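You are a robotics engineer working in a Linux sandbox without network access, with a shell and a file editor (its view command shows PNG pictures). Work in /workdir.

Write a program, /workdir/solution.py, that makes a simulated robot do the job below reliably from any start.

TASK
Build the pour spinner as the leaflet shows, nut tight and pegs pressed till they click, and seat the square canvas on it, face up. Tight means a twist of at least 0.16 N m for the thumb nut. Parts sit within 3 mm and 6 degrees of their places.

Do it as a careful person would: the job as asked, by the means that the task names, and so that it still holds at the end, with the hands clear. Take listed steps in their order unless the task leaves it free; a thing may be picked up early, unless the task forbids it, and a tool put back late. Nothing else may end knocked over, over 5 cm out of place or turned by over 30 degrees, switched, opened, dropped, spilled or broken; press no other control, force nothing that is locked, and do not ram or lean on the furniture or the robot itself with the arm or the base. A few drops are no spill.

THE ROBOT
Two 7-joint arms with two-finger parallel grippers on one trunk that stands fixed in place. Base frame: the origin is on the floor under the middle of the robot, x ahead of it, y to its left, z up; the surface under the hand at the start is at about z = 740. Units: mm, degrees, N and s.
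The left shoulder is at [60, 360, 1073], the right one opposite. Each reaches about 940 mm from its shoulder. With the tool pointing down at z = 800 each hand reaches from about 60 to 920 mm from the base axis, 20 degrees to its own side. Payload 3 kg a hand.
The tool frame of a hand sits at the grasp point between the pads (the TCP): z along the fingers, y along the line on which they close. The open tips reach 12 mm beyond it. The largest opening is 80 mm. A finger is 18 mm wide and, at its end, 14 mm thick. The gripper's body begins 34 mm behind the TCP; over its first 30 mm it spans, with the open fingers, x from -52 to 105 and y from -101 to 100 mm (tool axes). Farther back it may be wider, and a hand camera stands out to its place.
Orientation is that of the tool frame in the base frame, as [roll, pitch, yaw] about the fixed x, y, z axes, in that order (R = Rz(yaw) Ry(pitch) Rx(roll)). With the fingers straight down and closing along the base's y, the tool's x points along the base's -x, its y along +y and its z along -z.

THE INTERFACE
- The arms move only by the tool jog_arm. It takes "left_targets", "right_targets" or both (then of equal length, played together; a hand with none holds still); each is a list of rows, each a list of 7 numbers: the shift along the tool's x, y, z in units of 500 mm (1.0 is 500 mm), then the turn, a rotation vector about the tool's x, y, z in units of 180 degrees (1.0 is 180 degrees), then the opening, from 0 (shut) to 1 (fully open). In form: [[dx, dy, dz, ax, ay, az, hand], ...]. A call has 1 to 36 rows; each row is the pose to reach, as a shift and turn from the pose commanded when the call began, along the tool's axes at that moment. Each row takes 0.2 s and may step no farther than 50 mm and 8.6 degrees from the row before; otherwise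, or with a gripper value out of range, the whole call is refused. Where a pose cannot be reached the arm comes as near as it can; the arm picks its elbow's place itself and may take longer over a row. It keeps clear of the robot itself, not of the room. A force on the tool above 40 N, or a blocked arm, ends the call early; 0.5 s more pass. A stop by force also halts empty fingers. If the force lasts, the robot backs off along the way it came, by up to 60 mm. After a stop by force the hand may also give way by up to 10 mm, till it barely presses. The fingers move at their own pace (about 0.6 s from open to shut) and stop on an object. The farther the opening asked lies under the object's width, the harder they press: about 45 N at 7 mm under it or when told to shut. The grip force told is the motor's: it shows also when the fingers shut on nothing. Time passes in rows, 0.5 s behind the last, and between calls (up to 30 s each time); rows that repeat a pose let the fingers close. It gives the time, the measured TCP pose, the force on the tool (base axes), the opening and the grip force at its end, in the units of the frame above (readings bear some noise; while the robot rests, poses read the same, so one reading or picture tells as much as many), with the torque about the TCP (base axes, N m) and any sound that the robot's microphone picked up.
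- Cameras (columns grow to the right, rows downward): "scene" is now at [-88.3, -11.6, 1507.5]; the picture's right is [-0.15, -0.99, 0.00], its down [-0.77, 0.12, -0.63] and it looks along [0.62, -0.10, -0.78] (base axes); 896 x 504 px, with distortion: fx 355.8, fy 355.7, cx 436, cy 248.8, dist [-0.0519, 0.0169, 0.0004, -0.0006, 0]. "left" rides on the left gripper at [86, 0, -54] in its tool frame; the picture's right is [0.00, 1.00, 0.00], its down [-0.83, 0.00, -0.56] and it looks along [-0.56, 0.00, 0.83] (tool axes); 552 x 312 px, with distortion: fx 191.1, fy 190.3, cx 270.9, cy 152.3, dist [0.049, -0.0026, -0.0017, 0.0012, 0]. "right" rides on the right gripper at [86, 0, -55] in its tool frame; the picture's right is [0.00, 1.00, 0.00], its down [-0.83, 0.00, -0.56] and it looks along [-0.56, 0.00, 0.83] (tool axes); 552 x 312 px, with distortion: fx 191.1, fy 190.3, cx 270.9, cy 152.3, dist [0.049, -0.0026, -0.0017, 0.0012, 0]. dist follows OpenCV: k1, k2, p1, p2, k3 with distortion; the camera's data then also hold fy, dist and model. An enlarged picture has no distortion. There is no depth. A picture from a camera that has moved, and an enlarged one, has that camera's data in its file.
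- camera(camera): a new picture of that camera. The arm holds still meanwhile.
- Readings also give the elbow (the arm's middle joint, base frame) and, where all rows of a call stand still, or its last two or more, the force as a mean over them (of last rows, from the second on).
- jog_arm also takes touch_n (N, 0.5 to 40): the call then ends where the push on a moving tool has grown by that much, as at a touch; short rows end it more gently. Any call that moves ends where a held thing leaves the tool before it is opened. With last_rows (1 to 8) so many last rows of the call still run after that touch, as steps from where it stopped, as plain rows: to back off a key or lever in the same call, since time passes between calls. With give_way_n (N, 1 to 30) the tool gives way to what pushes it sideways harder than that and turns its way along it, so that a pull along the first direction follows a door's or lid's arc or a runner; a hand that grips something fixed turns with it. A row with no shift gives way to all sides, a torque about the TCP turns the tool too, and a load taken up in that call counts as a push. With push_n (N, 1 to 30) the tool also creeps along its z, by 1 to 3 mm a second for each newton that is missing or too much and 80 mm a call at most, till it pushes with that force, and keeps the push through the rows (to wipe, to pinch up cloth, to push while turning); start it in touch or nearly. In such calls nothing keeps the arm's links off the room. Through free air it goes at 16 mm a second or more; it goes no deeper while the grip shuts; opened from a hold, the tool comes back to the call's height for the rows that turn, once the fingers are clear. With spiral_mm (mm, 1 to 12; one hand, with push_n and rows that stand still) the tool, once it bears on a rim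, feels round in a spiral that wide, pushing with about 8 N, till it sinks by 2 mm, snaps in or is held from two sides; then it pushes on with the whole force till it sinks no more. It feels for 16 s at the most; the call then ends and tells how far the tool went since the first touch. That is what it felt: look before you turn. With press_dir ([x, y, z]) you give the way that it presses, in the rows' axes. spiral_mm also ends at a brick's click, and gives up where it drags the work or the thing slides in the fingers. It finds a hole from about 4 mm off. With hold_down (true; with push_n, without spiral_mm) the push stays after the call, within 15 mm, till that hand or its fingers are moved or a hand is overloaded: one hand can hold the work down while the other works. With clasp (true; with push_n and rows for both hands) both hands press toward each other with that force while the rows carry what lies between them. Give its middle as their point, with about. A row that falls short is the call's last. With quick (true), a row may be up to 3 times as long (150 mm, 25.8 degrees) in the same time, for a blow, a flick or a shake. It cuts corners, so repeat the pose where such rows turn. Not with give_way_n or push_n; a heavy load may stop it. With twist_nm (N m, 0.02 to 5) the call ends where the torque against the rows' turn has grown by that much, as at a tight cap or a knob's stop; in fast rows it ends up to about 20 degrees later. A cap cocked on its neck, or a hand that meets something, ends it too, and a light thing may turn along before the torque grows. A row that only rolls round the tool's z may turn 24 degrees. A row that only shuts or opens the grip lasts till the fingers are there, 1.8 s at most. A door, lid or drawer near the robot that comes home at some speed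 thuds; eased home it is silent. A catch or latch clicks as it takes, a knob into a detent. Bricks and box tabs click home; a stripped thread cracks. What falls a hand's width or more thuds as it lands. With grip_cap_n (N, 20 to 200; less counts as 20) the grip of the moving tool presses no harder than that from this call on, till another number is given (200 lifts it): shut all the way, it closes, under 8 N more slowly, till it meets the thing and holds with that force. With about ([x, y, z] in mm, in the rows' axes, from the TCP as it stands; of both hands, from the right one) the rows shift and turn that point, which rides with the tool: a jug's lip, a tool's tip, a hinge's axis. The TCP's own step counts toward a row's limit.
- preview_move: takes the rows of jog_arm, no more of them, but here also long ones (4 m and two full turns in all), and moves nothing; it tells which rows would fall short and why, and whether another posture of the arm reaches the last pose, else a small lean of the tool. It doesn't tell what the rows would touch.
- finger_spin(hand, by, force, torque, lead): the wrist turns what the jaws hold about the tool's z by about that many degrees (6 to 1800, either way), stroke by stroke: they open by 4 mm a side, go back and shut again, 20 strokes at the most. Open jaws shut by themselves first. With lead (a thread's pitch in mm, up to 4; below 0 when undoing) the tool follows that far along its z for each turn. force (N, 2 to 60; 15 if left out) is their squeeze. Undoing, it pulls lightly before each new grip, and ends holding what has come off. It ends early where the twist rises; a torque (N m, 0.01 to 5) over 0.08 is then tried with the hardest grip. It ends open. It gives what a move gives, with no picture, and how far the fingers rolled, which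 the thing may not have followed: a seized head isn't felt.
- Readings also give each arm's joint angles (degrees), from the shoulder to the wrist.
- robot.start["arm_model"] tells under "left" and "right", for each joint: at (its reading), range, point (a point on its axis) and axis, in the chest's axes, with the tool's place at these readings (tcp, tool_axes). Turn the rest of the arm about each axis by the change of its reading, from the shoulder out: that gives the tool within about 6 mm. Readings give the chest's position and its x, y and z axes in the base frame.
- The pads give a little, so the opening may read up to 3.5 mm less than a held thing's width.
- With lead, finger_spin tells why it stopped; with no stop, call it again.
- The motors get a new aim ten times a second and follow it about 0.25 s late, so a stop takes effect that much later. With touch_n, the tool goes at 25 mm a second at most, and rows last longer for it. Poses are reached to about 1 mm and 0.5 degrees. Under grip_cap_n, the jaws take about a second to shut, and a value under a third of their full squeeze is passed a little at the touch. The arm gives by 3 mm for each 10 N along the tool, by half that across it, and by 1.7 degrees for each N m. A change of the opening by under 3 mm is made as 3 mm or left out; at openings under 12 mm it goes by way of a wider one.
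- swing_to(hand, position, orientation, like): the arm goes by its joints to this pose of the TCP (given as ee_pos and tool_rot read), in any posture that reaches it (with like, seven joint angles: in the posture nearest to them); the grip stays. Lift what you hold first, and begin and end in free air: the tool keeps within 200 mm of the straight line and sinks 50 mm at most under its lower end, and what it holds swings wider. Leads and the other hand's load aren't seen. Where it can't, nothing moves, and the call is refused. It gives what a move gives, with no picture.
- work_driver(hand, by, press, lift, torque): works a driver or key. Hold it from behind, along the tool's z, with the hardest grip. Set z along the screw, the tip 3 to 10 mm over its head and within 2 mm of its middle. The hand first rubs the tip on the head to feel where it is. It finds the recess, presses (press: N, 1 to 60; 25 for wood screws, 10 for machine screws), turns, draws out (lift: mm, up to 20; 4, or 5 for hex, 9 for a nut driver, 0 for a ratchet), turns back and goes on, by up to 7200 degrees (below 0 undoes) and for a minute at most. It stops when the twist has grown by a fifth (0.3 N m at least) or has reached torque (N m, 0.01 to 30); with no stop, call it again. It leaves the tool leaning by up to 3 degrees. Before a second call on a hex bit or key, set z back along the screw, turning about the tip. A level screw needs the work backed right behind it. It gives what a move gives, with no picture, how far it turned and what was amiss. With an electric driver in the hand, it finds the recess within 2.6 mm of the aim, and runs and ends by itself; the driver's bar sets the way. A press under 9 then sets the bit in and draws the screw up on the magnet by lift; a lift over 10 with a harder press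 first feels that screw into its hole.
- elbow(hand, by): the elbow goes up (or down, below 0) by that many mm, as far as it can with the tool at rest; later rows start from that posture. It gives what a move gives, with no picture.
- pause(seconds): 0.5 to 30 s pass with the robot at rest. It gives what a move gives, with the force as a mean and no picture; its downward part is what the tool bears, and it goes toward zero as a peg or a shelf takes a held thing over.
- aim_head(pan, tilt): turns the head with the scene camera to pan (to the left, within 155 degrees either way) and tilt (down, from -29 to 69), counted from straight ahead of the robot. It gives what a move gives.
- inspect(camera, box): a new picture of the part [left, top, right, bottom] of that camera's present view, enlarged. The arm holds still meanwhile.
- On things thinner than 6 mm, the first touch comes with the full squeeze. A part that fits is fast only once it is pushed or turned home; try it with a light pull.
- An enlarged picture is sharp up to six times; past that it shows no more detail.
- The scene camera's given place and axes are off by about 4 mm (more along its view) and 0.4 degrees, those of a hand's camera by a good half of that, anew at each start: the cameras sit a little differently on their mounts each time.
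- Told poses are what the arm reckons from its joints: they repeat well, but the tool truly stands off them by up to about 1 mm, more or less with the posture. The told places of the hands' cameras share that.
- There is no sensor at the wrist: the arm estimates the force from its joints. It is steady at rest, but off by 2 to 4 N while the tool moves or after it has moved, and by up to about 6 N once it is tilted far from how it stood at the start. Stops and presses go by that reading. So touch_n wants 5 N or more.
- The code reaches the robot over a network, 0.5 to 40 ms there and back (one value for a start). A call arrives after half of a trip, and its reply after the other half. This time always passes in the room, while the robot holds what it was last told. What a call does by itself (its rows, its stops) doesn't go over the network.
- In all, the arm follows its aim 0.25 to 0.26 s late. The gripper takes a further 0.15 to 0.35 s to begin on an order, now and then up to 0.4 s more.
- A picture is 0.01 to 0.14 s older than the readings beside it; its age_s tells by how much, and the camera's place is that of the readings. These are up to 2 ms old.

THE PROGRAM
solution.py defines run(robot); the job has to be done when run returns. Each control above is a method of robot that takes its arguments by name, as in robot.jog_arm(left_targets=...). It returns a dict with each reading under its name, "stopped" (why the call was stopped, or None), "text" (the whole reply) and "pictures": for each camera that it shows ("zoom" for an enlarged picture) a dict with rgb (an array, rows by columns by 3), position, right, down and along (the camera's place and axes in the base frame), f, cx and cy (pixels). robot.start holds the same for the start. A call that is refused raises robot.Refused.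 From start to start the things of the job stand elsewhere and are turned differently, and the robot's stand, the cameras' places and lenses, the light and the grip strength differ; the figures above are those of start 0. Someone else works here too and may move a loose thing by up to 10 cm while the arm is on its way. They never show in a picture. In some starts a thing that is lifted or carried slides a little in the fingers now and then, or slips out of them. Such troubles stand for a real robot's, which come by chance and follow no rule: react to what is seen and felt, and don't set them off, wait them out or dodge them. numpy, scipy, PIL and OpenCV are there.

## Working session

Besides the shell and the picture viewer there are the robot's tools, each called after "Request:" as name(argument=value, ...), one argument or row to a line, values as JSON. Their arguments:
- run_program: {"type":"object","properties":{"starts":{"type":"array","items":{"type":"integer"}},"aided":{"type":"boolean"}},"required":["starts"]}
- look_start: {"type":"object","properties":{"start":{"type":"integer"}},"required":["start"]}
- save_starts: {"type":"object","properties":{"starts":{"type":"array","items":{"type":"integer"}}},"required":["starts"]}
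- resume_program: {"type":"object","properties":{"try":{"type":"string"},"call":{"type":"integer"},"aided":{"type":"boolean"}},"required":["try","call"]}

Start 0 reads:
t: 0.0
left_ee_pos: [622.5, 175.3, 1022.9]
left_tool_rot: [180.0, 0.0, 180.0]
left_ft_force: [0.0, 0.0, 0.0]
left_moment: [0.0, 0.0, 0.0]
left_width: 80.1
left_finger_force: 0.1
left_joint angles: [11.8, 10.2, 6.7, 112.8, -1.4, 57.1, 19.1]
left_elbow: [191.9, 323.0, 1369.0]
right_ee_pos: [572.8, -305.1, 1010.0]
right_tool_rot: [180.0, 0.1, -180.0]
right_ft_force: [0.0, 0.0, 0.0]
right_moment: [0.0, 0.0, 0.0]
right_width: 80.1
right_finger_force: 0.2
right_joint angles: [5.1, -1.3, 1.0, 129.7, 0.0, 51.5, 6.1]
right_elbow: [135.0, -352.1, 1390.9]
chest position: [0.1, 0.0, 1073.1]
chest axes: [[1.0, -0.0002, 0.0], [0.0002, 1.0, 0.0], [0.0, 0.0, 1.0]]
head pan, tilt: [-8.7, 51.2]
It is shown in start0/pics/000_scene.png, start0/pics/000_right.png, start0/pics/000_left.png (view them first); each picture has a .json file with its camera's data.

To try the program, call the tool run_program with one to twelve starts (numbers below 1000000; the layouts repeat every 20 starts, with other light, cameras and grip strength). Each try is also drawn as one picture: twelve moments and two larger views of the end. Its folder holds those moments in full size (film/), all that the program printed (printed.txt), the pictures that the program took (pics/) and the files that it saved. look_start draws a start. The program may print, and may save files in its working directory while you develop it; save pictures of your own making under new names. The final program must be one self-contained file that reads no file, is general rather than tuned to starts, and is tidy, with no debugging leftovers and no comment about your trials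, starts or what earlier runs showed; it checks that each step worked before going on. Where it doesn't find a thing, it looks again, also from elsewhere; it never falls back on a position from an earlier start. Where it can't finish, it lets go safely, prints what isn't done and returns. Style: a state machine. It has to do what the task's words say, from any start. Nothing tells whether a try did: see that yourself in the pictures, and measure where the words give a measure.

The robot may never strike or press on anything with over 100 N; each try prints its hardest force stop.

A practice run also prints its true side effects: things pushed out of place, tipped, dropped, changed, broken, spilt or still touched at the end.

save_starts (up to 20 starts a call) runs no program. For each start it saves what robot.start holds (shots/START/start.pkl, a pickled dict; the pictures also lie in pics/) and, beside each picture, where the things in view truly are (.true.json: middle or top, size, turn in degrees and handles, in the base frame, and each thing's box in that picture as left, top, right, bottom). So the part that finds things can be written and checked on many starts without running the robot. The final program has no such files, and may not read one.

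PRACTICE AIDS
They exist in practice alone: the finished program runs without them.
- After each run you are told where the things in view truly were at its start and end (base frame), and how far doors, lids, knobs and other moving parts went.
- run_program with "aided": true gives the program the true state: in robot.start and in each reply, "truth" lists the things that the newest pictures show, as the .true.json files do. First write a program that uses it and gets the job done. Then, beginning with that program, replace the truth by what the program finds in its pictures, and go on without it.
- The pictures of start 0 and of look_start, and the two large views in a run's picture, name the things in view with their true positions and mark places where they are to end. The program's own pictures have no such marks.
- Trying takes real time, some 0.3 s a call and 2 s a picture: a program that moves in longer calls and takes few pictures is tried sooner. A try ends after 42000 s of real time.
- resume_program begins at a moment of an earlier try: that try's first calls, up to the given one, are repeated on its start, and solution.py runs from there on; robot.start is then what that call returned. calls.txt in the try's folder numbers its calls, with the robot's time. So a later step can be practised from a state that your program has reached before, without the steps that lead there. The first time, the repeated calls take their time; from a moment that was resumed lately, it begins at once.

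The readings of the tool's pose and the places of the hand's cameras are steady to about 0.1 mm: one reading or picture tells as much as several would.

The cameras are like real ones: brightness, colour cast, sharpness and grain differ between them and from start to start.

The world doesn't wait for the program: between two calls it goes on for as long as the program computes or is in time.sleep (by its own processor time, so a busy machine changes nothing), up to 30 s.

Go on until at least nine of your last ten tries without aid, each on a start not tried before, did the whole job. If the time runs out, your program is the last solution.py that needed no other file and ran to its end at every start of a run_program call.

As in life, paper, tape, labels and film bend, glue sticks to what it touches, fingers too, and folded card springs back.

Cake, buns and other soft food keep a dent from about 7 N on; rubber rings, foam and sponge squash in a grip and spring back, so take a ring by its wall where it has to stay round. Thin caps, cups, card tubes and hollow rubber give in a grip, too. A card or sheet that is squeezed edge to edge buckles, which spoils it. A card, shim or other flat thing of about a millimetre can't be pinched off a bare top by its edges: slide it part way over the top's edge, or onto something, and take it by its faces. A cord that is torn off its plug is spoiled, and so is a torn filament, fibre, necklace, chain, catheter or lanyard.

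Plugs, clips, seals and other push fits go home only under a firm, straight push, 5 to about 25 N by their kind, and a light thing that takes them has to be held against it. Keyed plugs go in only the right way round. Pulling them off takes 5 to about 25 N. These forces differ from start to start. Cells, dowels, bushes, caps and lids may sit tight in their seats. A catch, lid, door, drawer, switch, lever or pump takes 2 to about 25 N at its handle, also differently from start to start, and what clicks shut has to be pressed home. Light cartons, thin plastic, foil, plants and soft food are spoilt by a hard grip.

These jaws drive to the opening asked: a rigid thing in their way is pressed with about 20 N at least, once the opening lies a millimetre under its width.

```bash
cd /workdir; ls -laR . | head -50; cat start0/pics/*.json; nproc; free -g; python3 -c "import cv2, numpy, scipy; print(cv2.__version__, numpy.__version__, scipy.__version__)"; python3 --version
```

```text
.:
total 16
drwxr-xr-x  4 agent agent 4096 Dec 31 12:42 .
drwxr-xr-x 22 root  root  4096 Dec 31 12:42 ..
drwxr-xr-x  2 agent agent 4096 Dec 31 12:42 pics
drwxr-xr-x  3 agent agent 4096 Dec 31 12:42 start0

./pics:
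total 8
drwxr-xr-x 2 agent agent 4096 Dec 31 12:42 .
drwxr-xr-x 4 agent agent 4096 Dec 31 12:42 ..

./start0:
total 12
drwxr-xr-x 3 agent agent 4096 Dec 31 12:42 .
drwxr-xr-x 4 agent agent 4096 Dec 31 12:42 ..
drwxr-xr-x 2 agent agent 4096 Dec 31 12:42 pics

./start0/pics:
total 1048
drwxr-xr-x 2 agent agent   4096 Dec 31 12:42 .
drwxr-xr-x 3 agent agent   4096 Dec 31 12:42 ..
-rw-r--r-- 1 agent agent    272 Jan  1  1970 000_left.json
-rw-r--r-- 1 agent agent 237334 Jan  1  1970 000_left.png
-rw-r--r-- 1 agent agent    272 Jan  1  1970 000_right.json
-rw-r--r-- 1 agent agent 260079 Jan  1  1970 000_right.png
-rw-r--r-- 1 agent agent    275 Jan  1  1970 000_scene.json
-rw-r--r-- 1 agent agent 551275 Jan  1  1970 000_scene.png
{"position": [536.2, 175.1, 1078.1], "right": [0.0005, 1.0, 0.0003], "down": [0.8267, -0.0006, 0.5627], "along": [0.5627, -0.0001, -0.8267], "f": 191.1, "cx": 270.9, "cy": 152.3, "fy": 190.3, "dist": [0.049, -0.0026, -0.0017, 0.0012, 0], "model": "radial", "age_s": 0.076}{"position": [488.0, -304.8, 1063.5], "right": [0.0001, 1.0, 0.0006], "down": [0.8262, -0.0004, 0.5634], "along": [0.5634, 0.0004, -0.8262], "f": 191.1, "cx": 270.9, "cy": 152.3, "fy": 190.3, "dist": [0.049, -0.0026, -0.0017, 0.0012, 0], "model": "radial", "age_s": 0.084}{"position": [-88.3, -11.6, 1507.5], "right": [-0.1519, -0.9884, 0.0], "down": [-0.7706, 0.1185, -0.6263], "along": [0.619, -0.0952, -0.7796], "f": 355.8, "cx": 436.0, "cy": 248.8, "fy": 355.7, "dist": [-0.0519, 0.0169, 0.0004, -0.0006, 0], "model": "radial", "age_s": 0.092}2
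               total        used        free      shared  buff/cache   available
Mem:               3           0           3           0           0           3
Swap:              0           0           0
4.12.0 2.3.5 1.16.1
Python 3.13.15
```

View /workdir/start0/pics/000_scene.png

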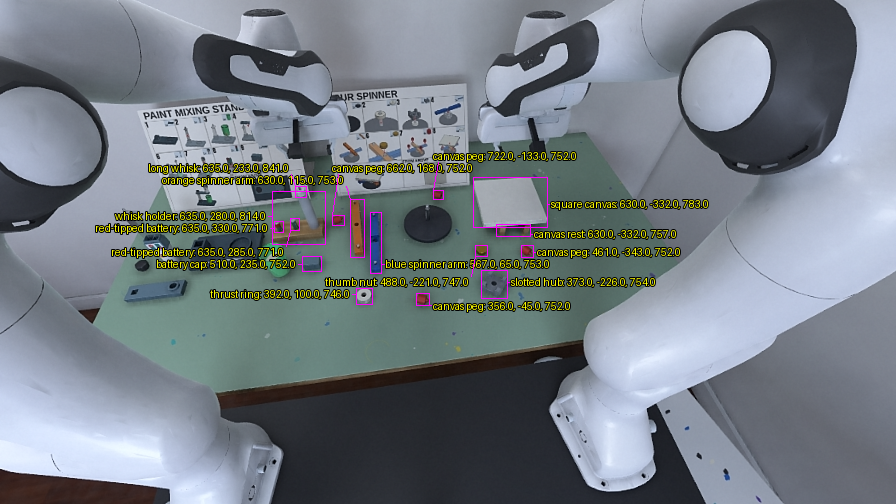

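View /workdir/start0/pics/000_right.png

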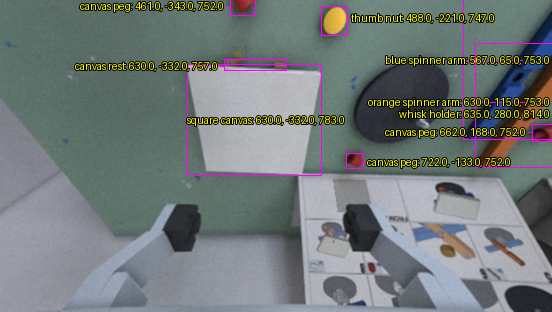

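View /workdir/start0/pics/000_left.png

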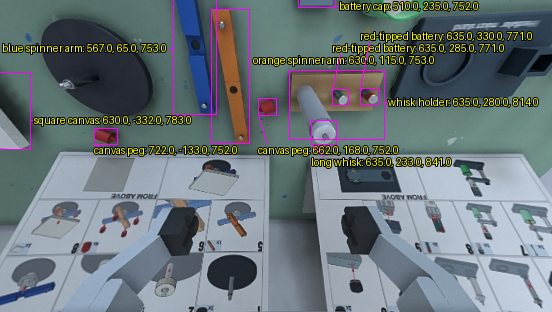

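Request:
save_starts(
  starts=[0,1,2,3,4,5,6,7,8,9],
)

```text
shots/0: start.pkl, pics/000_scene.true.json, pics/000_right.true.json, pics/000_left.true.json
shots/1: start.pkl, pics/000_scene.true.json, pics/000_right.true.json, pics/000_left.true.json
shots/2: start.pkl, pics/000_scene.true.json, pics/000_right.true.json, pics/000_left.true.json
shots/3: start.pkl, pics/000_scene.true.json, pics/000_right.true.json, pics/000_left.true.json
shots/4: start.pkl, pics/000_scene.true.json, pics/000_right.true.json, pics/000_left.true.json
shots/5: start.pkl, pics/000_scene.true.json, pics/000_right.true.json, pics/000_left.true.json
shots/6: start.pkl, pics/000_scene.true.json, pics/000_right.true.json, pics/000_left.true.json
shots/7: start.pkl, pics/000_scene.true.json, pics/000_right.true.json, pics/000_left.true.json
shots/8: start.pkl, pics/000_scene.true.json, pics/000_right.true.json, pics/000_left.true.json
shots/9: start.pkl, pics/000_scene.true.json, pics/000_right.true.json, pics/000_left.true.json
```

Request:
look_start(
  start=1,
)

```text
t: 0.0
left_ee_pos: [406.8, 54.5, 1067.0]
left_tool_rot: [-180.0, 0.0, -179.9]
left_ft_force: [0.0, 0.0, 0.0]
left_moment: [0.0, 0.0, 0.0]
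left_width: 80.0
left_finger_force: 0.1
left_joint angles: [31.6, -14.5, 9.3, 135.1, 2.7, 59.3, 39.3]
left_elbow: [52.9, 348.9, 1399.0]
right_ee_pos: [551.6, -402.1, 995.5]
right_tool_rot: [-180.0, 0.1, 179.9]
right_ft_force: [0.0, 0.0, 0.0]
right_moment: [0.0, 0.0, 0.0]
right_width: 80.0
right_finger_force: 0.0
right_joint angles: [-6.0, -3.7, 1.1, 134.9, 0.1, 48.7, -4.9]
right_elbow: [122.0, -365.1, 1394.1]
chest position: [-0.0, -0.0, 1073.2]
chest axes: [[1.0, -0.0002, 0.0], [0.0002, 1.0, 0.0], [0.0, 0.0, 1.0]]
head pan, tilt: [-8.6, 52.1]
pictures: runs/002_start1/pics/000_scene.png, runs/002_start1/pics/000_right.png, runs/002_start1/pics/000_left.png
```

```bash
cd /workdir; ls . shots/0 shots/0/pics runs/*; cat shots/0/pics/000_scene.true.json; python3 -c "
import pickle
d=pickle.load(open('shots/0/start.pkl','rb'))
for k,v in d.items():
    if k=='pictures':
        for c,p in v.items(): print(c,{a:(b.shape if a=='rgb' else b) for a,b in p.items()})
    else: print(repr(k),v)
"
```

```text
.:
pics
runs
shots
start0

runs/002_start1:
pics

shots/0:
pics
start.pkl

shots/0/pics:
000_left.json
000_left.png
000_left.true.json
000_right.json
000_right.png
000_right.true.json
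000_scene.json
000_scene.png
000_scene.true.json
{"time_s": 0.0, "things": [{"name": "thrust ring", "centre": [392.0, 100.0, 746.0], "size": [36.0, 34.0, 12.0], "yaw": 77.0, "tilt": 0, "foot_top_z": [740.0, 752.0], "box": [356, 288, 372, 304]}, {"name": "slotted hub", "centre": [373.0, -226.0, 754.0], "size": [50.0, 50.0, 29.0], "yaw": 141.0, "tilt": 0, "foot_top_z": [740.0, 769.0], "box": [481, 270, 507, 298]}, {"name": "blue spinner arm", "centre": [567.0, 65.0, 753.0], "size": [208.0, 24.0, 26.0], "yaw": -1.0, "tilt": 0, "foot_top_z": [740.0, 766.0], "box": [370, 212, 381, 273]}, {"name": "orange spinner arm", "centre": [630.0, 115.0, 753.0], "size": [208.0, 24.0, 26.0], "yaw": 3.0, "tilt": 0, "foot_top_z": [740.0, 766.0], "box": [350, 199, 364, 257]}, {"name": "square canvas", "centre": [630.0, -332.0, 783.0], "size": [180.0, 180.0, 16.0], "yaw": -93.0, "tilt": 0, "foot_top_z": [775.0, 791.0], "box": [473, 177, 547, 227]}, {"name": "thumb nut", "centre": [488.0, -221.0, 747.0], "size": [30.0, 30.0, 14.0], "yaw": -94.0, "tilt": 0, "foot_top_z": [740.0, 754.0], "box": [475, 245, 487, 256]}, {"name": "canvas peg", "centre": [662.0, 168.0, 752.0], "size": [24.0, 24.0, 29.0], "yaw": 112.0, "tilt": 90, "foot_top_z": [740.0, 764.0], "box": [332, 215, 344, 225]}, {"name": "canvas peg", "centre": [356.0, -45.0, 752.0], "size": [24.0, 24.0, 29.0], "yaw": 66.0, "tilt": 90, "foot_top_z": [740.0, 764.0], "box": [416, 293, 429, 305]}, {"name": "canvas peg", "centre": [722.0, -133.0, 752.0], "size": [24.0, 24.0, 29.0], "yaw": -120.0, "tilt": 90, "foot_top_z": [740.0, 764.0], "box": [433, 190, 443, 199]}, {"name": "canvas peg", "centre": [461.0, -343.0, 752.0], "size": [24.0, 24.0, 29.0], "yaw": 35.0, "tilt": 90, "foot_top_z": [740.0, 764.0], "box": [521, 245, 533, 257]}, {"name": "long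 whisk", "centre": [635.0, 233.0, 841.0], "size": [23.0, 23.0, 142.0], "yaw": -90.0, "tilt": 0, "foot_top_z": [770.0, 912.0], "box": [295, 186, 306, 197]}, {"name": "canvas rest", "centre": [630.0, -332.0, 757.0], "size": [86.0, 190.0, 35.0], "yaw": -93.0, "tilt": 0, "foot_top_z": [740.0, 775.0], "box": [496, 224, 530, 236]}, {"name": "red-tipped battery", "centre": [635.0, 285.0, 771.0], "size": [14.0, 14.0, 50.0], "yaw": -90.0, "tilt": 180, "foot_top_z": [746.0, 796.0], "box": [290, 218, 299, 230]}, {"name": "whisk holder", "centre": [635.0, 280.0, 814.0], "size": [140.0, 60.0, 148.0], "yaw": -90.0, "tilt": 0, "foot_top_z": [740.0, 888.0], "box": [272, 191, 325, 244]}, {"name": "battery cap", "centre": [510.0, 235.0, 752.0], "size": [42.0, 26.0, 24.0], "yaw": -90.0, "tilt": 0, "foot_top_z": [740.0, 764.0], "box": [302, 256, 321, 271]}, {"name": "red-tipped battery", "centre": [635.0, 330.0, 771.0], "size": [14.0, 14.0, 50.0], "yaw": -90.0, "tilt": 0, "foot_top_z": [746.0, 796.0], "box": [274, 221, 283, 232]}]}'stopped' None
'text' t: 0.0
left_ee_pos: [622.5, 175.3, 1022.9]
left_tool_rot: [180.0, 0.0, 180.0]
left_ft_force: [0.0, 0.0, 0.0]
left_moment: [0.0, 0.0, 0.0]
left_width: 80.1
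left_finger_force: 0.1
left_joint angles: [11.8, 10.2, 6.7, 112.8, -1.4, 57.1, 19.1]
left_elbow: [191.9, 323.0, 1369.0]
right_ee_pos: [572.8, -305.1, 1010.0]
right_tool_rot: [180.0, 0.1, -180.0]
right_ft_force: [0.0, 0.0, 0.0]
right_moment: [0.0, 0.0, 0.0]
right_width: 80.1
right_finger_force: 0.2
right_joint angles: [5.1, -1.3, 1.0, 129.7, 0.0, 51.5, 6.1]
right_elbow: [135.0, -352.1, 1390.9]
chest position: [0.1, 0.0, 1073.1]
chest axes: [[1.0, -0.0002, 0.0], [0.0002, 1.0, 0.0], [0.0, 0.0, 1.0]]
head pan, tilt: [-8.7, 51.2]
't' 0.0
'left_ee_pos' [622.5, 175.3, 1022.9]
'left_tool_rot' [180.0, 0.0, 180.0]
'left_ft_force' [0.0, 0.0, 0.0]
'left_moment' [0.0, 0.0, 0.0]
'left_width' 80.1
'left_finger_force' 0.1
'left_joint angles' [11.8, 10.2, 6.7, 112.8, -1.4, 57.1, 19.1]
'left_elbow' [191.9, 323.0, 1369.0]
'right_ee_pos' [572.8, -305.1, 1010.0]
'right_tool_rot' [180.0, 0.1, -180.0]
'right_ft_force' [0.0, 0.0, 0.0]
'right_moment' [0.0, 0.0, 0.0]
'right_width' 80.1
'right_finger_force' 0.2
'right_joint angles' [5.1, -1.3, 1.0, 129.7, 0.0, 51.5, 6.1]
'right_elbow' [135.0, -352.1, 1390.9]
'chest position' [0.1, 0.0, 1073.1]
'chest axes' [[1.0, -0.0002, 0.0], [0.0002, 1.0, 0.0], [0.0, 0.0, 1.0]]
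'head pan, tilt' [-8.7, 51.2]
scene {'position': array([ -88.3,  -11.6, 1507.5]), 'right': array([-0.1519, -0.9884,  0.    ]), 'down': array([-0.7706,  0.1185, -0.6263]), 'along': array([ 0.619 , -0.0952, -0.7796]), 'f': 355.8, 'cx': 436.0, 'cy': 248.8, 'fy': 355.7, 'dist': array([-0.0519,  0.0169,  0.0004, -0.0006,  0.    ]), 'model': 'radial', 'age_s': 0.092, 'rgb': (504, 896, 3)}
right {'position': array([ 488. , -304.8, 1063.5]), 'right': array([1.e-04, 1.e+00, 6.e-04]), 'down': array([ 8.262e-01, -4.000e-04,  5.634e-01]), 'along': array([ 5.634e-01,  4.000e-04, -8.262e-01]), 'f': 191.1, 'cx': 270.9, 'cy': 152.3, 'fy': 190.3, 'dist': array([ 0.049 , -0.0026, -0.0017,  0.0012,  0.    ]), 'model': 'radial', 'age_s': 0.084, 'rgb': (312, 552, 3)}
left {'position': array([ 536.2,  175.1, 1078.1]), 'right': array([5.e-04, 1.e+00, 3.e-04]), 'down': array([ 8.267e-01, -6.000e-04,  5.627e-01]), 'along': array([ 5.627e-01, -1.000e-04, -8.267e-01]), 'f': 191.1, 'cx': 270.9, 'cy': 152.3, 'fy': 190.3, 'dist': array([ 0.049 , -0.0026, -0.0017,  0.0012,  0.    ]), 'model': 'radial', 'age_s': 0.076, 'rgb': (312, 552, 3)}
'arm_model' {'left': {'at': [11.78, 10.21, 6.7, 112.79, -1.42, 57.05, 19.13], 'range': [[-164.0, 164.0], [-99.0, 99.0], [-164.0, 164.0], [6.0, 174.0], [-164.0, 164.0], [-33.0, 179.0], [-209.0, 119.0]], 'point': [[60.0, 360.0, 0.0], [60.0, 360.0, 0.0], [114.8, 348.6, 311.0], [191.8, 322.7, 296.5], [539.3, 204.2, 156.9], [539.3, 204.2, 156.9], [622.5, 175.3, 50.0]], 'axis': [[0.0, 0.0, -1.0], [0.2041, 0.979, 0.0], [-0.1736, 0.0362, -0.9842], [0.3152, 0.9488, -0.0207], [-0.7929, 0.2753, 0.5436], [0.328, 0.9447, 0.0002], [-0.0003, -0.0001, 1.0]], 'slides': [False, False, False, False, False, False, False], 'tcp': [622.5, 175.3, -50.0], 'tool_axes': [[-1.0, 0.0003, -0.0003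], [0.0003, 1.0, 0.0001], [0.0003, 0.0001, -1.0]]}, 'right': {'at': [5.1, -1.26, 1.05, 129.67, 0.02, 51.53, 6.14], 'range': [[-164.0, 164.0], [-99.0, 99.0], [-164.0, 164.0], [6.0, 174.0], [-164.0, 164.0], [-33.0, 179.0], [-209.0, 119.0]], 'point': [[60.0, -360.0, 0.0], [60.0, -360.0, 0.0], [53.1, -360.6, 315.9], [135.1, -351.8, 317.7], [485.2, -314.2, 143.8], [485.2, -314.2, 143.8], [572.9, -304.8, 36.9]], 'axis': [[0.0, 0.0, 1.0], [-0.0889, 0.996, 0.0], [-0.0219, -0.002, 0.9998], [-0.107, 0.9943, -0.0004], [0.7791, 0.0836, -0.6213], [-0.1068, 0.9943, -0.0001], [0.0011, 0.0, -1.0]], 'slides': [False, False, False, False, False, False, False], 'tcp': [573.0, -304.8, -63.1], 'tool_axes': [[-1.0, 0.0001, -0.0011], [0.0001, 1.0, 0.0], [0.0011, 0.0, -1.0]]}}
```

View /workdir/runs/002_start1/pics/000_scene.png

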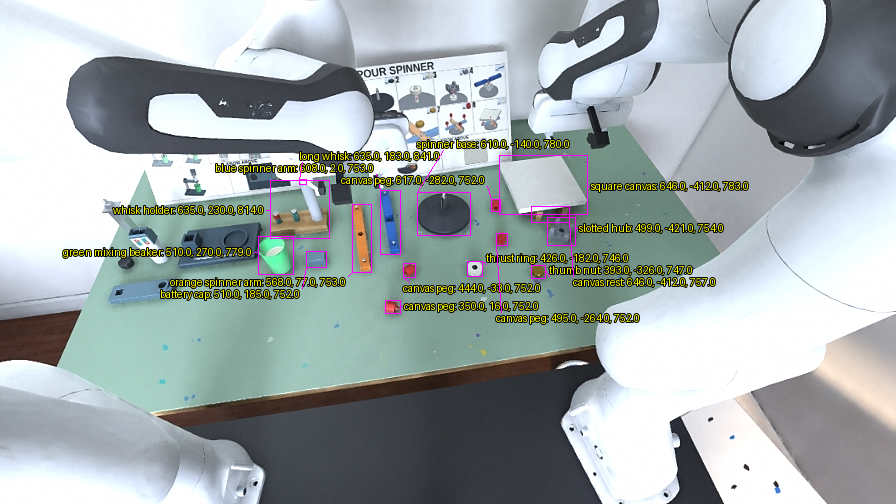

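```bash
cd /workdir; mkdir -p dev; cat > dev/lib0.py <<'EOF'
import numpy as np, cv2, pickle
from scipy.spatial.transform import Rotation as Rot
def pose_of(r,h):
    return np.array(r[h+'_ee_pos'],float), Rot.from_euler('xyz',r[h+'_tool_rot'],degrees=True).as_matrix()
def down(yaw=0):
    return Rot.from_euler('z',yaw,degrees=True).as_matrix()@np.diag([-1.,1,-1])
def rows_to(p0,R0,p1,R1,w,step=45,turn=8):
    d=R0.T@(np.array(p1,float)-p0); rv=Rot.from_matrix(R0.T@R1).as_rotvec(degrees=True)
    n=max(1,int(np.ceil(max(np.linalg.norm(d)/step,np.linalg.norm(rv)/turn))))
    return [[*(d*k/n/500).tolist(),*(rv*k/n/180).tolist(),w] for k in range(1,n+1)]
EOF
cat dev/lib0.py > solution.py; cat >> solution.py <<'EOF'
def run(robot):
    r=robot.start
    print([t['name'] for t in r['truth']] if isinstance(r['truth'],list) else r['truth'])
    p,R=pose_of(r,'left'); r=robot.jog_arm(left_targets=rows_to(p,R,[400,560,1080],down(0),1))
    print(r['text']); print(r.keys(), r['pictures'].keys())
    p,R=pose_of(r,'right'); r=robot.jog_arm(right_targets=rows_to(p,R,[400,-600,1080],down(0),1))
    r=robot.camera(camera='scene')
    print(r['text']); print(r.get('truth'))
    for box in ([310,80,470,195],[310,90,400,140],[390,85,480,135],[310,125,400,175],[390,120,480,170],[340,150,480,200],[330,190,460,280],[460,170,560,240],[460,235,550,305],[345,275,440,315]):
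        r=robot.inspect(camera='scene',box=box)
        print(r['text'], {k:(v.shape if k=='rgb' else v) for k,v in r['pictures']['zoom'].items()})
EOF
```

```text
(no output)
```

Request:
run_program(
  starts=[0],
  aided=true,
)

```text
start 0: the program ran to its end; ended at 6 s after 13 calls; force stops 0; side effects: none; picture: runs/003_start0/film.png
truly, at the start (base frame, mm): thrust ring middle [392.0, 100.0, 746.0], turned 77.0 degrees; slotted hub middle [373.0, -226.0, 754.0], turned 141.0 degrees; blue spinner arm middle [567.0, 65.0, 753.0], turned -1.0 degrees; orange spinner arm middle [630.0, 115.0, 753.0], turned 3.0 degrees; square canvas middle [630.0, -332.0, 783.0], turned -93.0 degrees; thumb nut middle [488.0, -221.0, 747.0], turned -94.0 degrees; canvas peg middle [662.0, 168.0, 752.0], turned 112.0 degrees; canvas peg middle [356.0, -45.0, 752.0], turned 66.0 degrees; canvas peg middle [722.0, -133.0, 752.0], turned -120.0 degrees; canvas peg middle [461.0, -343.0, 752.0], turned 35.0 degrees; long whisk middle [635.0, 233.0, 841.0], turned -90.0 degrees; canvas rest middle [630.0, -332.0, 757.0], turned -93.0 degrees; red-tipped battery middle [635.0, 285.0, 771.0], turned -90.0 degrees; whisk holder middle [635.0, 280.0, 814.0], turned -90.0 degrees; battery cap middle [510.0, 235.0, 752.0], turned -90.0 degrees; red-tipped battery middle [635.0, 330.0, 771.0], turned -90.0 degrees
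truly, at the end (base frame, mm): thrust ring middle [392.0, 100.0, 746.0], turned 77.0 degrees; slotted hub middle [373.0, -226.0, 754.0], turned 141.0 degrees; blue spinner arm middle [567.0, 65.0, 753.0], turned -1.0 degrees; orange spinner arm middle [630.0, 115.0, 753.0], turned 3.0 degrees; square canvas middle [630.0, -332.0, 783.0], turned -93.0 degrees; thumb nut middle [488.0, -221.0, 747.0], turned -94.0 degrees; canvas peg middle [662.0, 168.0, 752.0], turned 112.0 degrees; canvas peg middle [356.0, -45.0, 752.0], turned 66.0 degrees; canvas peg middle [722.0, -133.0, 752.0], turned -120.0 degrees; canvas peg middle [461.0, -343.0, 752.0], turned 35.0 degrees; mixer arm middle [485.0, 634.0, 750.0], turned -90.0 degrees; mixer stand base middle [595.0, 474.0, 764.0], turned -90.0 degrees; green mixing beaker middle [510.0, 320.0, 779.0], turned -90.0 degrees
61.8, 'cx': 1246.0, 'cy': 1570.2, 'age_s': 0.098, 'rgb': (506, 896, 3)}
9.84 times; it has an f, cx and cy of its own {'position': array([ -88.3,  -11.6, 1507.5]), 'right': array([-0.1518, -0.9884,  0.    ]), 'down': array([-0.7706,  0.1183, -0.6263]), 'along': array([ 0.619 , -0.095 , -0.7796]), 'f': 3501.4, 'cx': 457.2, 'cy': 1631.7, 'age_s': 0.094, 'rgb': (506, 896, 3)}
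9.80 times; it has an f, cx and cy of its own {'position': array([ -88.3,  -11.6, 1507.5]), 'right': array([-0.1517, -0.9884,  0.    ]), 'down': array([-0.7706,  0.1183, -0.6263]), 'along': array([ 0.619 , -0.095 , -0.7796]), 'f': 3488.3, 'cx': 1249.6, 'cy': 1230.0, 'age_s': 0.091, 'rgb': (506, 896, 3)}
9.88 times; it has an f, cx and cy of its own {'position': array([ -88.2,  -11.6, 1507.5]), 'right': array([-0.1517, -0.9884,  0.    ]), 'down': array([-0.7706,  0.1183, -0.6263]), 'along': array([ 0.619 , -0.095 , -0.7796]), 'f': 3514.7, 'cx': 457.3, 'cy': 1284.5, 'age_s': 0.087, 'rgb': (506, 896, 3)}
6.36 times; it has an f, cx and cy of its own {'position': array([ -88.2,  -11.6, 1507.5]), 'right': array([-0.1517, -0.9884,  0.    ]), 'down': array([-0.7706,  0.1183, -0.6262]), 'along': array([ 0.619 , -0.095 , -0.7796]), 'f': 2261.8, 'cx': 614.7, 'cy': 724.5, 'age_s': 0.084, 'rgb': (506, 896, 3)}
5.58 times; it has an f, cx and cy of its own {'position': array([ -88.2,  -11.6, 1507.5]), 'right': array([-0.1517, -0.9884,  0.    ]), 'down': array([-0.7706,  0.1183, -0.6262]), 'along': array([ 0.619 , -0.095 , -0.7796]), 'f': 1987.0, 'cx': 678.4, 'cy': 330.4, 'age_s': 0.104, 'rgb': (506, 896, 3)}
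7.15 times; it has an f, cx and cy of its own {'position': array([ -88.2,  -11.6, 1507.5]), 'right': array([-0.1517, -0.9884,  0.    ]), 'down': array([-0.7706,  0.1183, -0.6263]), 'along': array([ 0.619 , -0.095 , -0.7796]), 'f': 2544.8, 'cx': -85.6, 'cy': 568.8, 'age_s': 0.101, 'rgb': (506, 896, 3)}
7.17 times; it has an f, cx and cy of its own {'position': array([ -88.2,  -11.6, 1507.5]), 'right': array([-0.1517, -0.9884,  0.    ]), 'down': array([-0.7706,  0.1183, -0.6263]), 'along': array([ 0.619 , -0.095 , -0.7796]), 'f': 2551.0, 'cx': -49.7, 'cy': 99.7, 'age_s': 0.087, 'rgb': (506, 896, 3)}
9.39 times; it has an f, cx and cy of its own {'position': array([ -88.3,  -11.6, 1507.5]), 'right': array([-0.1517, -0.9884,  0.    ]), 'down': array([-0.7706,  0.1183, -0.6263]), 'along': array([ 0.619 , -0.095 , -0.7796]), 'f': 3340.7, 'cx': 858.0, 'cy': -182.4, 'age_s': 0.094, 'rgb': (506, 896, 3)}
```

```bash
cd /workdir; ls runs/003_start0 runs/003_start0/pics; head -c 3500 runs/003_start0/printed.txt; cat runs/003_start0/calls.txt | cut -c1-200
```

```text
runs/003_start0:
calls.txt
film
film.png
pics
printed.txt
solution.py

runs/003_start0/pics:
000_left.json
000_left.png
000_right.json
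000_right.png
000_scene.json
000_scene.png
004_scene.json
004_scene.png
005_zoom.json
005_zoom.png
006_zoom.json
006_zoom.png
007_zoom.json
007_zoom.png
008_zoom.json
008_zoom.png
009_zoom.json
009_zoom.png
010_zoom.json
010_zoom.png
011_zoom.json
011_zoom.png
012_zoom.json
012_zoom.png
013_zoom.json
013_zoom.png
014_zoom.json
014_zoom.png
['thrust ring', 'slotted hub', 'blue spinner arm', 'orange spinner arm', 'square canvas', 'thumb nut', 'canvas peg', 'canvas peg', 'canvas peg', 'canvas peg', 'long whisk', 'canvas rest', 'red-tipped battery', 'whisk holder', 'battery cap', 'red-tipped battery']
t: 2.7
left_ee_pos: [399.9, 560.2, 1079.8]
left_tool_rot: [-179.9, 0.1, 180.0]
left_ft_force: [-1.0, -0.5, 0.3]
left_moment: [0.11, -0.07, -0.05]
left_width: 80.1
left_finger_force: 0.0
left_joint angles: [-10.2, -28.9, -18.6, 144.8, -9.9, 63.2, -22.2]
left_elbow: [-28.1, 371.1, 1386.9]
right_ee_pos: [572.7, -304.6, 1010.2]
right_tool_rot: [180.0, 0.1, -180.0]
right_ft_force: [0.4, -0.1, 0.8]
right_moment: [-0.01, -0.06, 0.04]
right_width: 80.1
right_finger_force: 0.1
right_joint angles: [5.1, -1.3, 1.1, 129.7, 0.0, 51.5, 6.2]
right_elbow: [135.0, -352.1, 1390.9]
left joints allow a turn about the tool's z of: [230.0, -200.0]
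chest position: [0.0, 0.1, 1073.1]
chest axes: [[1.0, 0.0002, 0.0001], [-0.0002, 1.0, -0.0001], [-0.0001, 0.0001, 1.0]]
head pan, tilt: [-8.7, 51.2]
dict_keys(['stopped', 'text', 't', 'left_ee_pos', 'left_tool_rot', 'left_ft_force', 'left_moment', 'left_width', 'left_finger_force', 'left_joint angles', 'left_elbow', 'right_ee_pos', 'right_tool_rot', 'right_ft_force', 'right_moment', 'right_width', 'right_finger_force', 'right_joint angles', 'right_elbow', "left joints allow a turn about the tool's z of", 'chest position', 'chest axes', 'head pan, tilt', 'truth', 'pictures']) dict_keys([])
taken
[{'name': 'thrust ring', 'centre': [392.0, 100.0, 746.0], 'size': [36.0, 34.0, 12.0], 'yaw': 77.0, 'tilt': 0, 'foot_top_z': [740.0, 752.0]}, {'name': 'slotted hub', 'centre': [373.0, -226.0, 754.0], 'size': [50.0, 50.0, 29.0], 'yaw': 141.0, 'tilt': 0, 'foot_top_z': [740.0, 769.0]}, {'name': 'blue spinner arm', 'centre': [567.0, 65.0, 753.0], 'size': [208.0, 24.0, 26.0], 'yaw': -1.0, 'tilt': 0, 'foot_top_z': [740.0, 766.0]}, {'name': 'orange spinner arm', 'centre': [630.0, 115.0, 753.0], 'size': [208.0, 24.0, 26.0], 'yaw': 3.0, 'tilt': 0, 'foot_top_z': [740.0, 766.0]}, {'name': 'square canvas', 'centre': [630.0, -332.0, 783.0], 'size': [180.0, 180.0, 16.0], 'yaw': -93.0, 'tilt': 0, 'foot_top_z': [775.0, 791.0]}, {'name': 'thumb nut', 'centre': [488.0, -221.0, 747.0], 'size': [30.0, 30.0, 14.0], 'yaw': -94.0, 'tilt': 0, 'foot_top_z': [740.0, 754.0]}, {'name': 'canvas peg', 'centre': [662.0, 168.0, 752.0], 'size': [24.0, 24.0, 29.0], 'yaw': 112.0, 'tilt': 90, 'foot_top_z': [740.0, 764.0]}, {'name': 'canvas peg', 'centre': [356.0, -45.0, 752.0], 'size': [24.0, 24.0, 29.0], 'yaw': 66.0, 'tilt': 90, 'foot_top_z': [740.0, 764.0]}, {'name': 'canvas peg', 'centre': [722.0, -133.0, 752.0],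 'size': [24.0, 24.0, 29.0], 'yaw': -120.0, 'tilt': 90, 'foot_top_z': [740.0, 764.0]}, {'name': 'canvas peg', 'centre': [461.0, -343.0, 752.0], 'size': [24.0, 24.0, 29.0], 'yaw': 35.0, 'tilt': 90, 'foot_top_z': [740.0, 764.0]}, {'name': 'mixer arm', 'centre': [485.0, 634.0, 750.0], 'size': [141.0, 42.0, 20.0], 'yaw': -90.0, 'tilt': 0, 'foot_top_z': [740.0, 760.0]}, {'name': 'mixer stand base', 'centre': [595.0, 474.0, 764.0], 'size': [185.0, 112.0, 48.0], 'yaw': -90.0, 'tilt': 0, 'foot_top_z': [740.0, 788.0]}, {'name': 'green mixing beaker', 'centre': [510.0, 320.0, 779.0], 'size': [59.0, 58.0, 78.0], 'yaw': -90.0, 'tilt': 0, 'foot_top_z': [740.0, 818.0]}]
4.29 times; it has an f, cx and cy of its own {'position': array([ -88.3,  -11.6, 1507.5]), 'right': array([-0.1518, -0.9884,  0.    ]), '1 2.7 s jog_arm
2 5.6 s jog_arm
3 5.6 s camera
4 5.6 s inspect
5 5.7 s inspect
6 5.7 s inspect
7 5.7 s inspect
8 5.7 s inspect
9 5.8 s inspect
10 5.8 s inspect
11 5.8 s inspect
12 5.8 s inspect
13 5.9 s inspect
```

View /workdir/runs/003_start0/film.png

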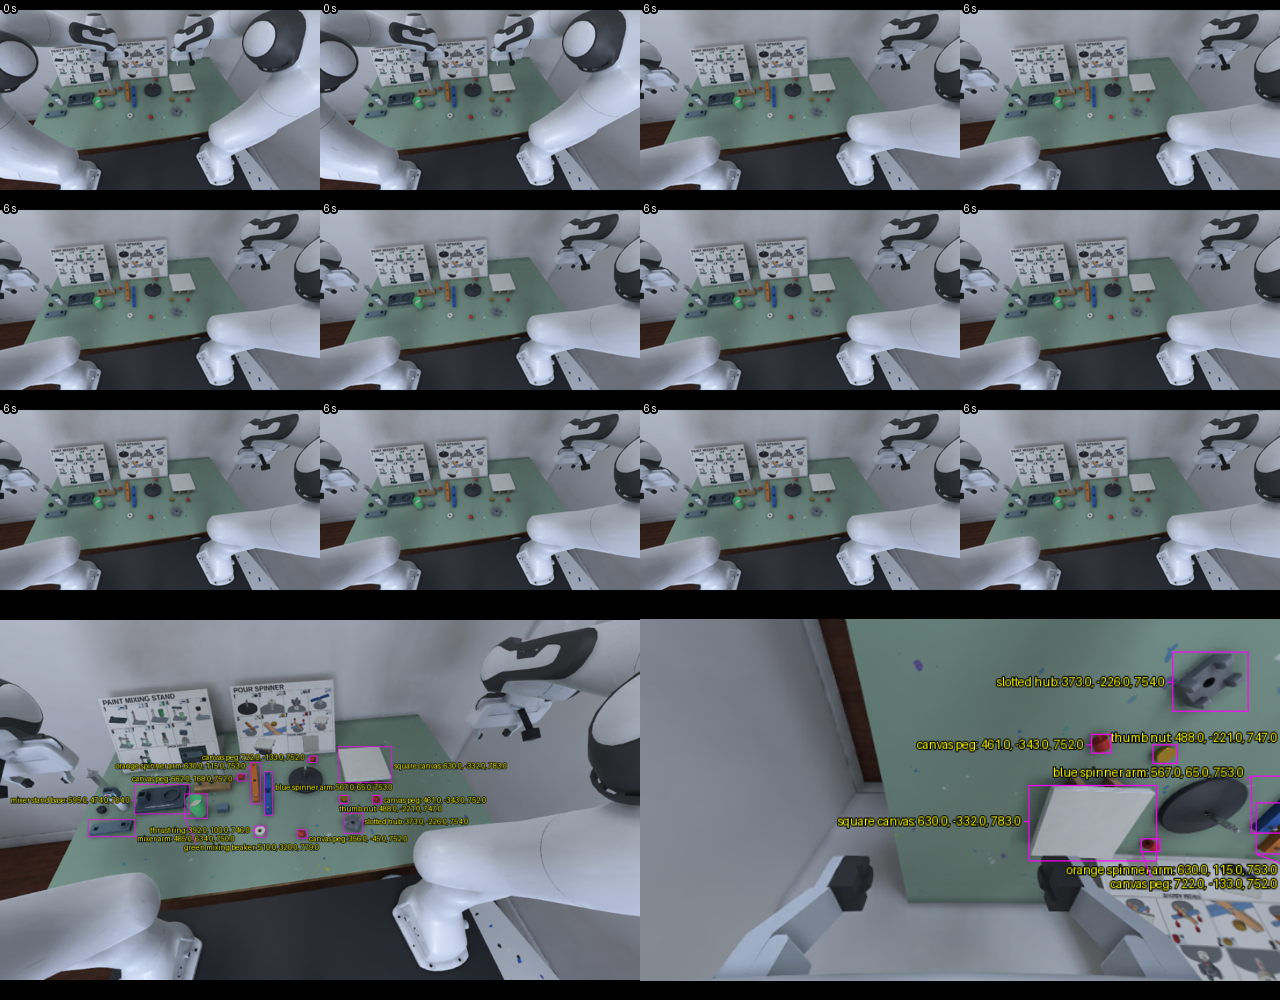

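View /workdir/runs/003_start0/pics/005_zoom.png

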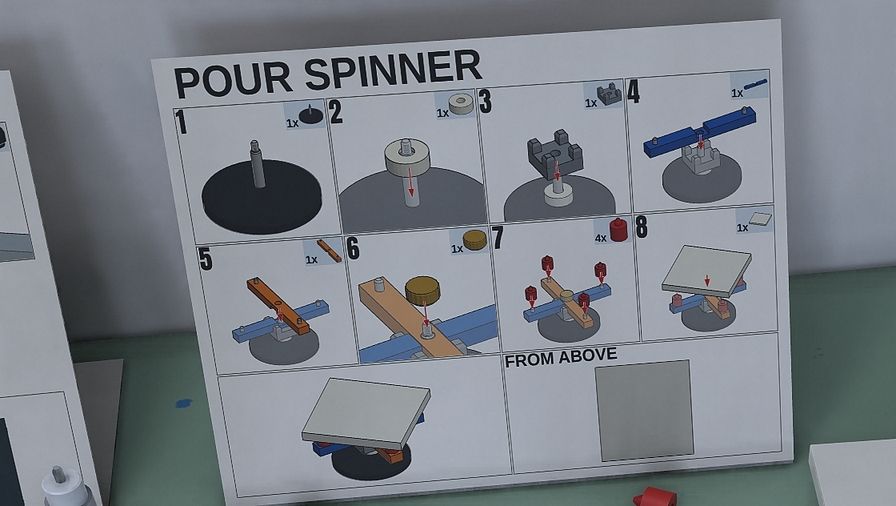

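```bash
cd /workdir; cat > dev/mont.py <<'EOF'
import sys, cv2, numpy as np
out=sys.argv[1]; cols=int(sys.argv[2]); w=int(sys.argv[3]); fs=sys.argv[4:]
ims=[]
for f in fs:
    im=cv2.imread(f); s=w/im.shape[1]; im=cv2.resize(im,(w,int(im.shape[0]*s)),interpolation=cv2.INTER_AREA if s<1 else cv2.INTER_CUBIC)
    lab='/'.join(x for x in f.split('/') if x not in('pics','runs'))[-34:]
    cv2.putText(im,lab,(3,12),0,0.4,(0,255,255),1); ims.append(im)
rows=[]
for i in range(0,len(ims),cols):
    g=ims[i:i+cols]; h=max(x.shape[0] for x in g)
    row=np.zeros((h,w*cols,3),np.uint8)
    for k,x in enumerate(g): row[:x.shape[0],k*w:(k+1)*w]=x
    rows.append(row)
cv2.imwrite(out,np.vstack(rows))
EOF
python3 dev/mont.py pics/m.png 2 800 runs/003_start0/pics/0{06,07,08,09}_zoom.png
```

```text
(no output)
```

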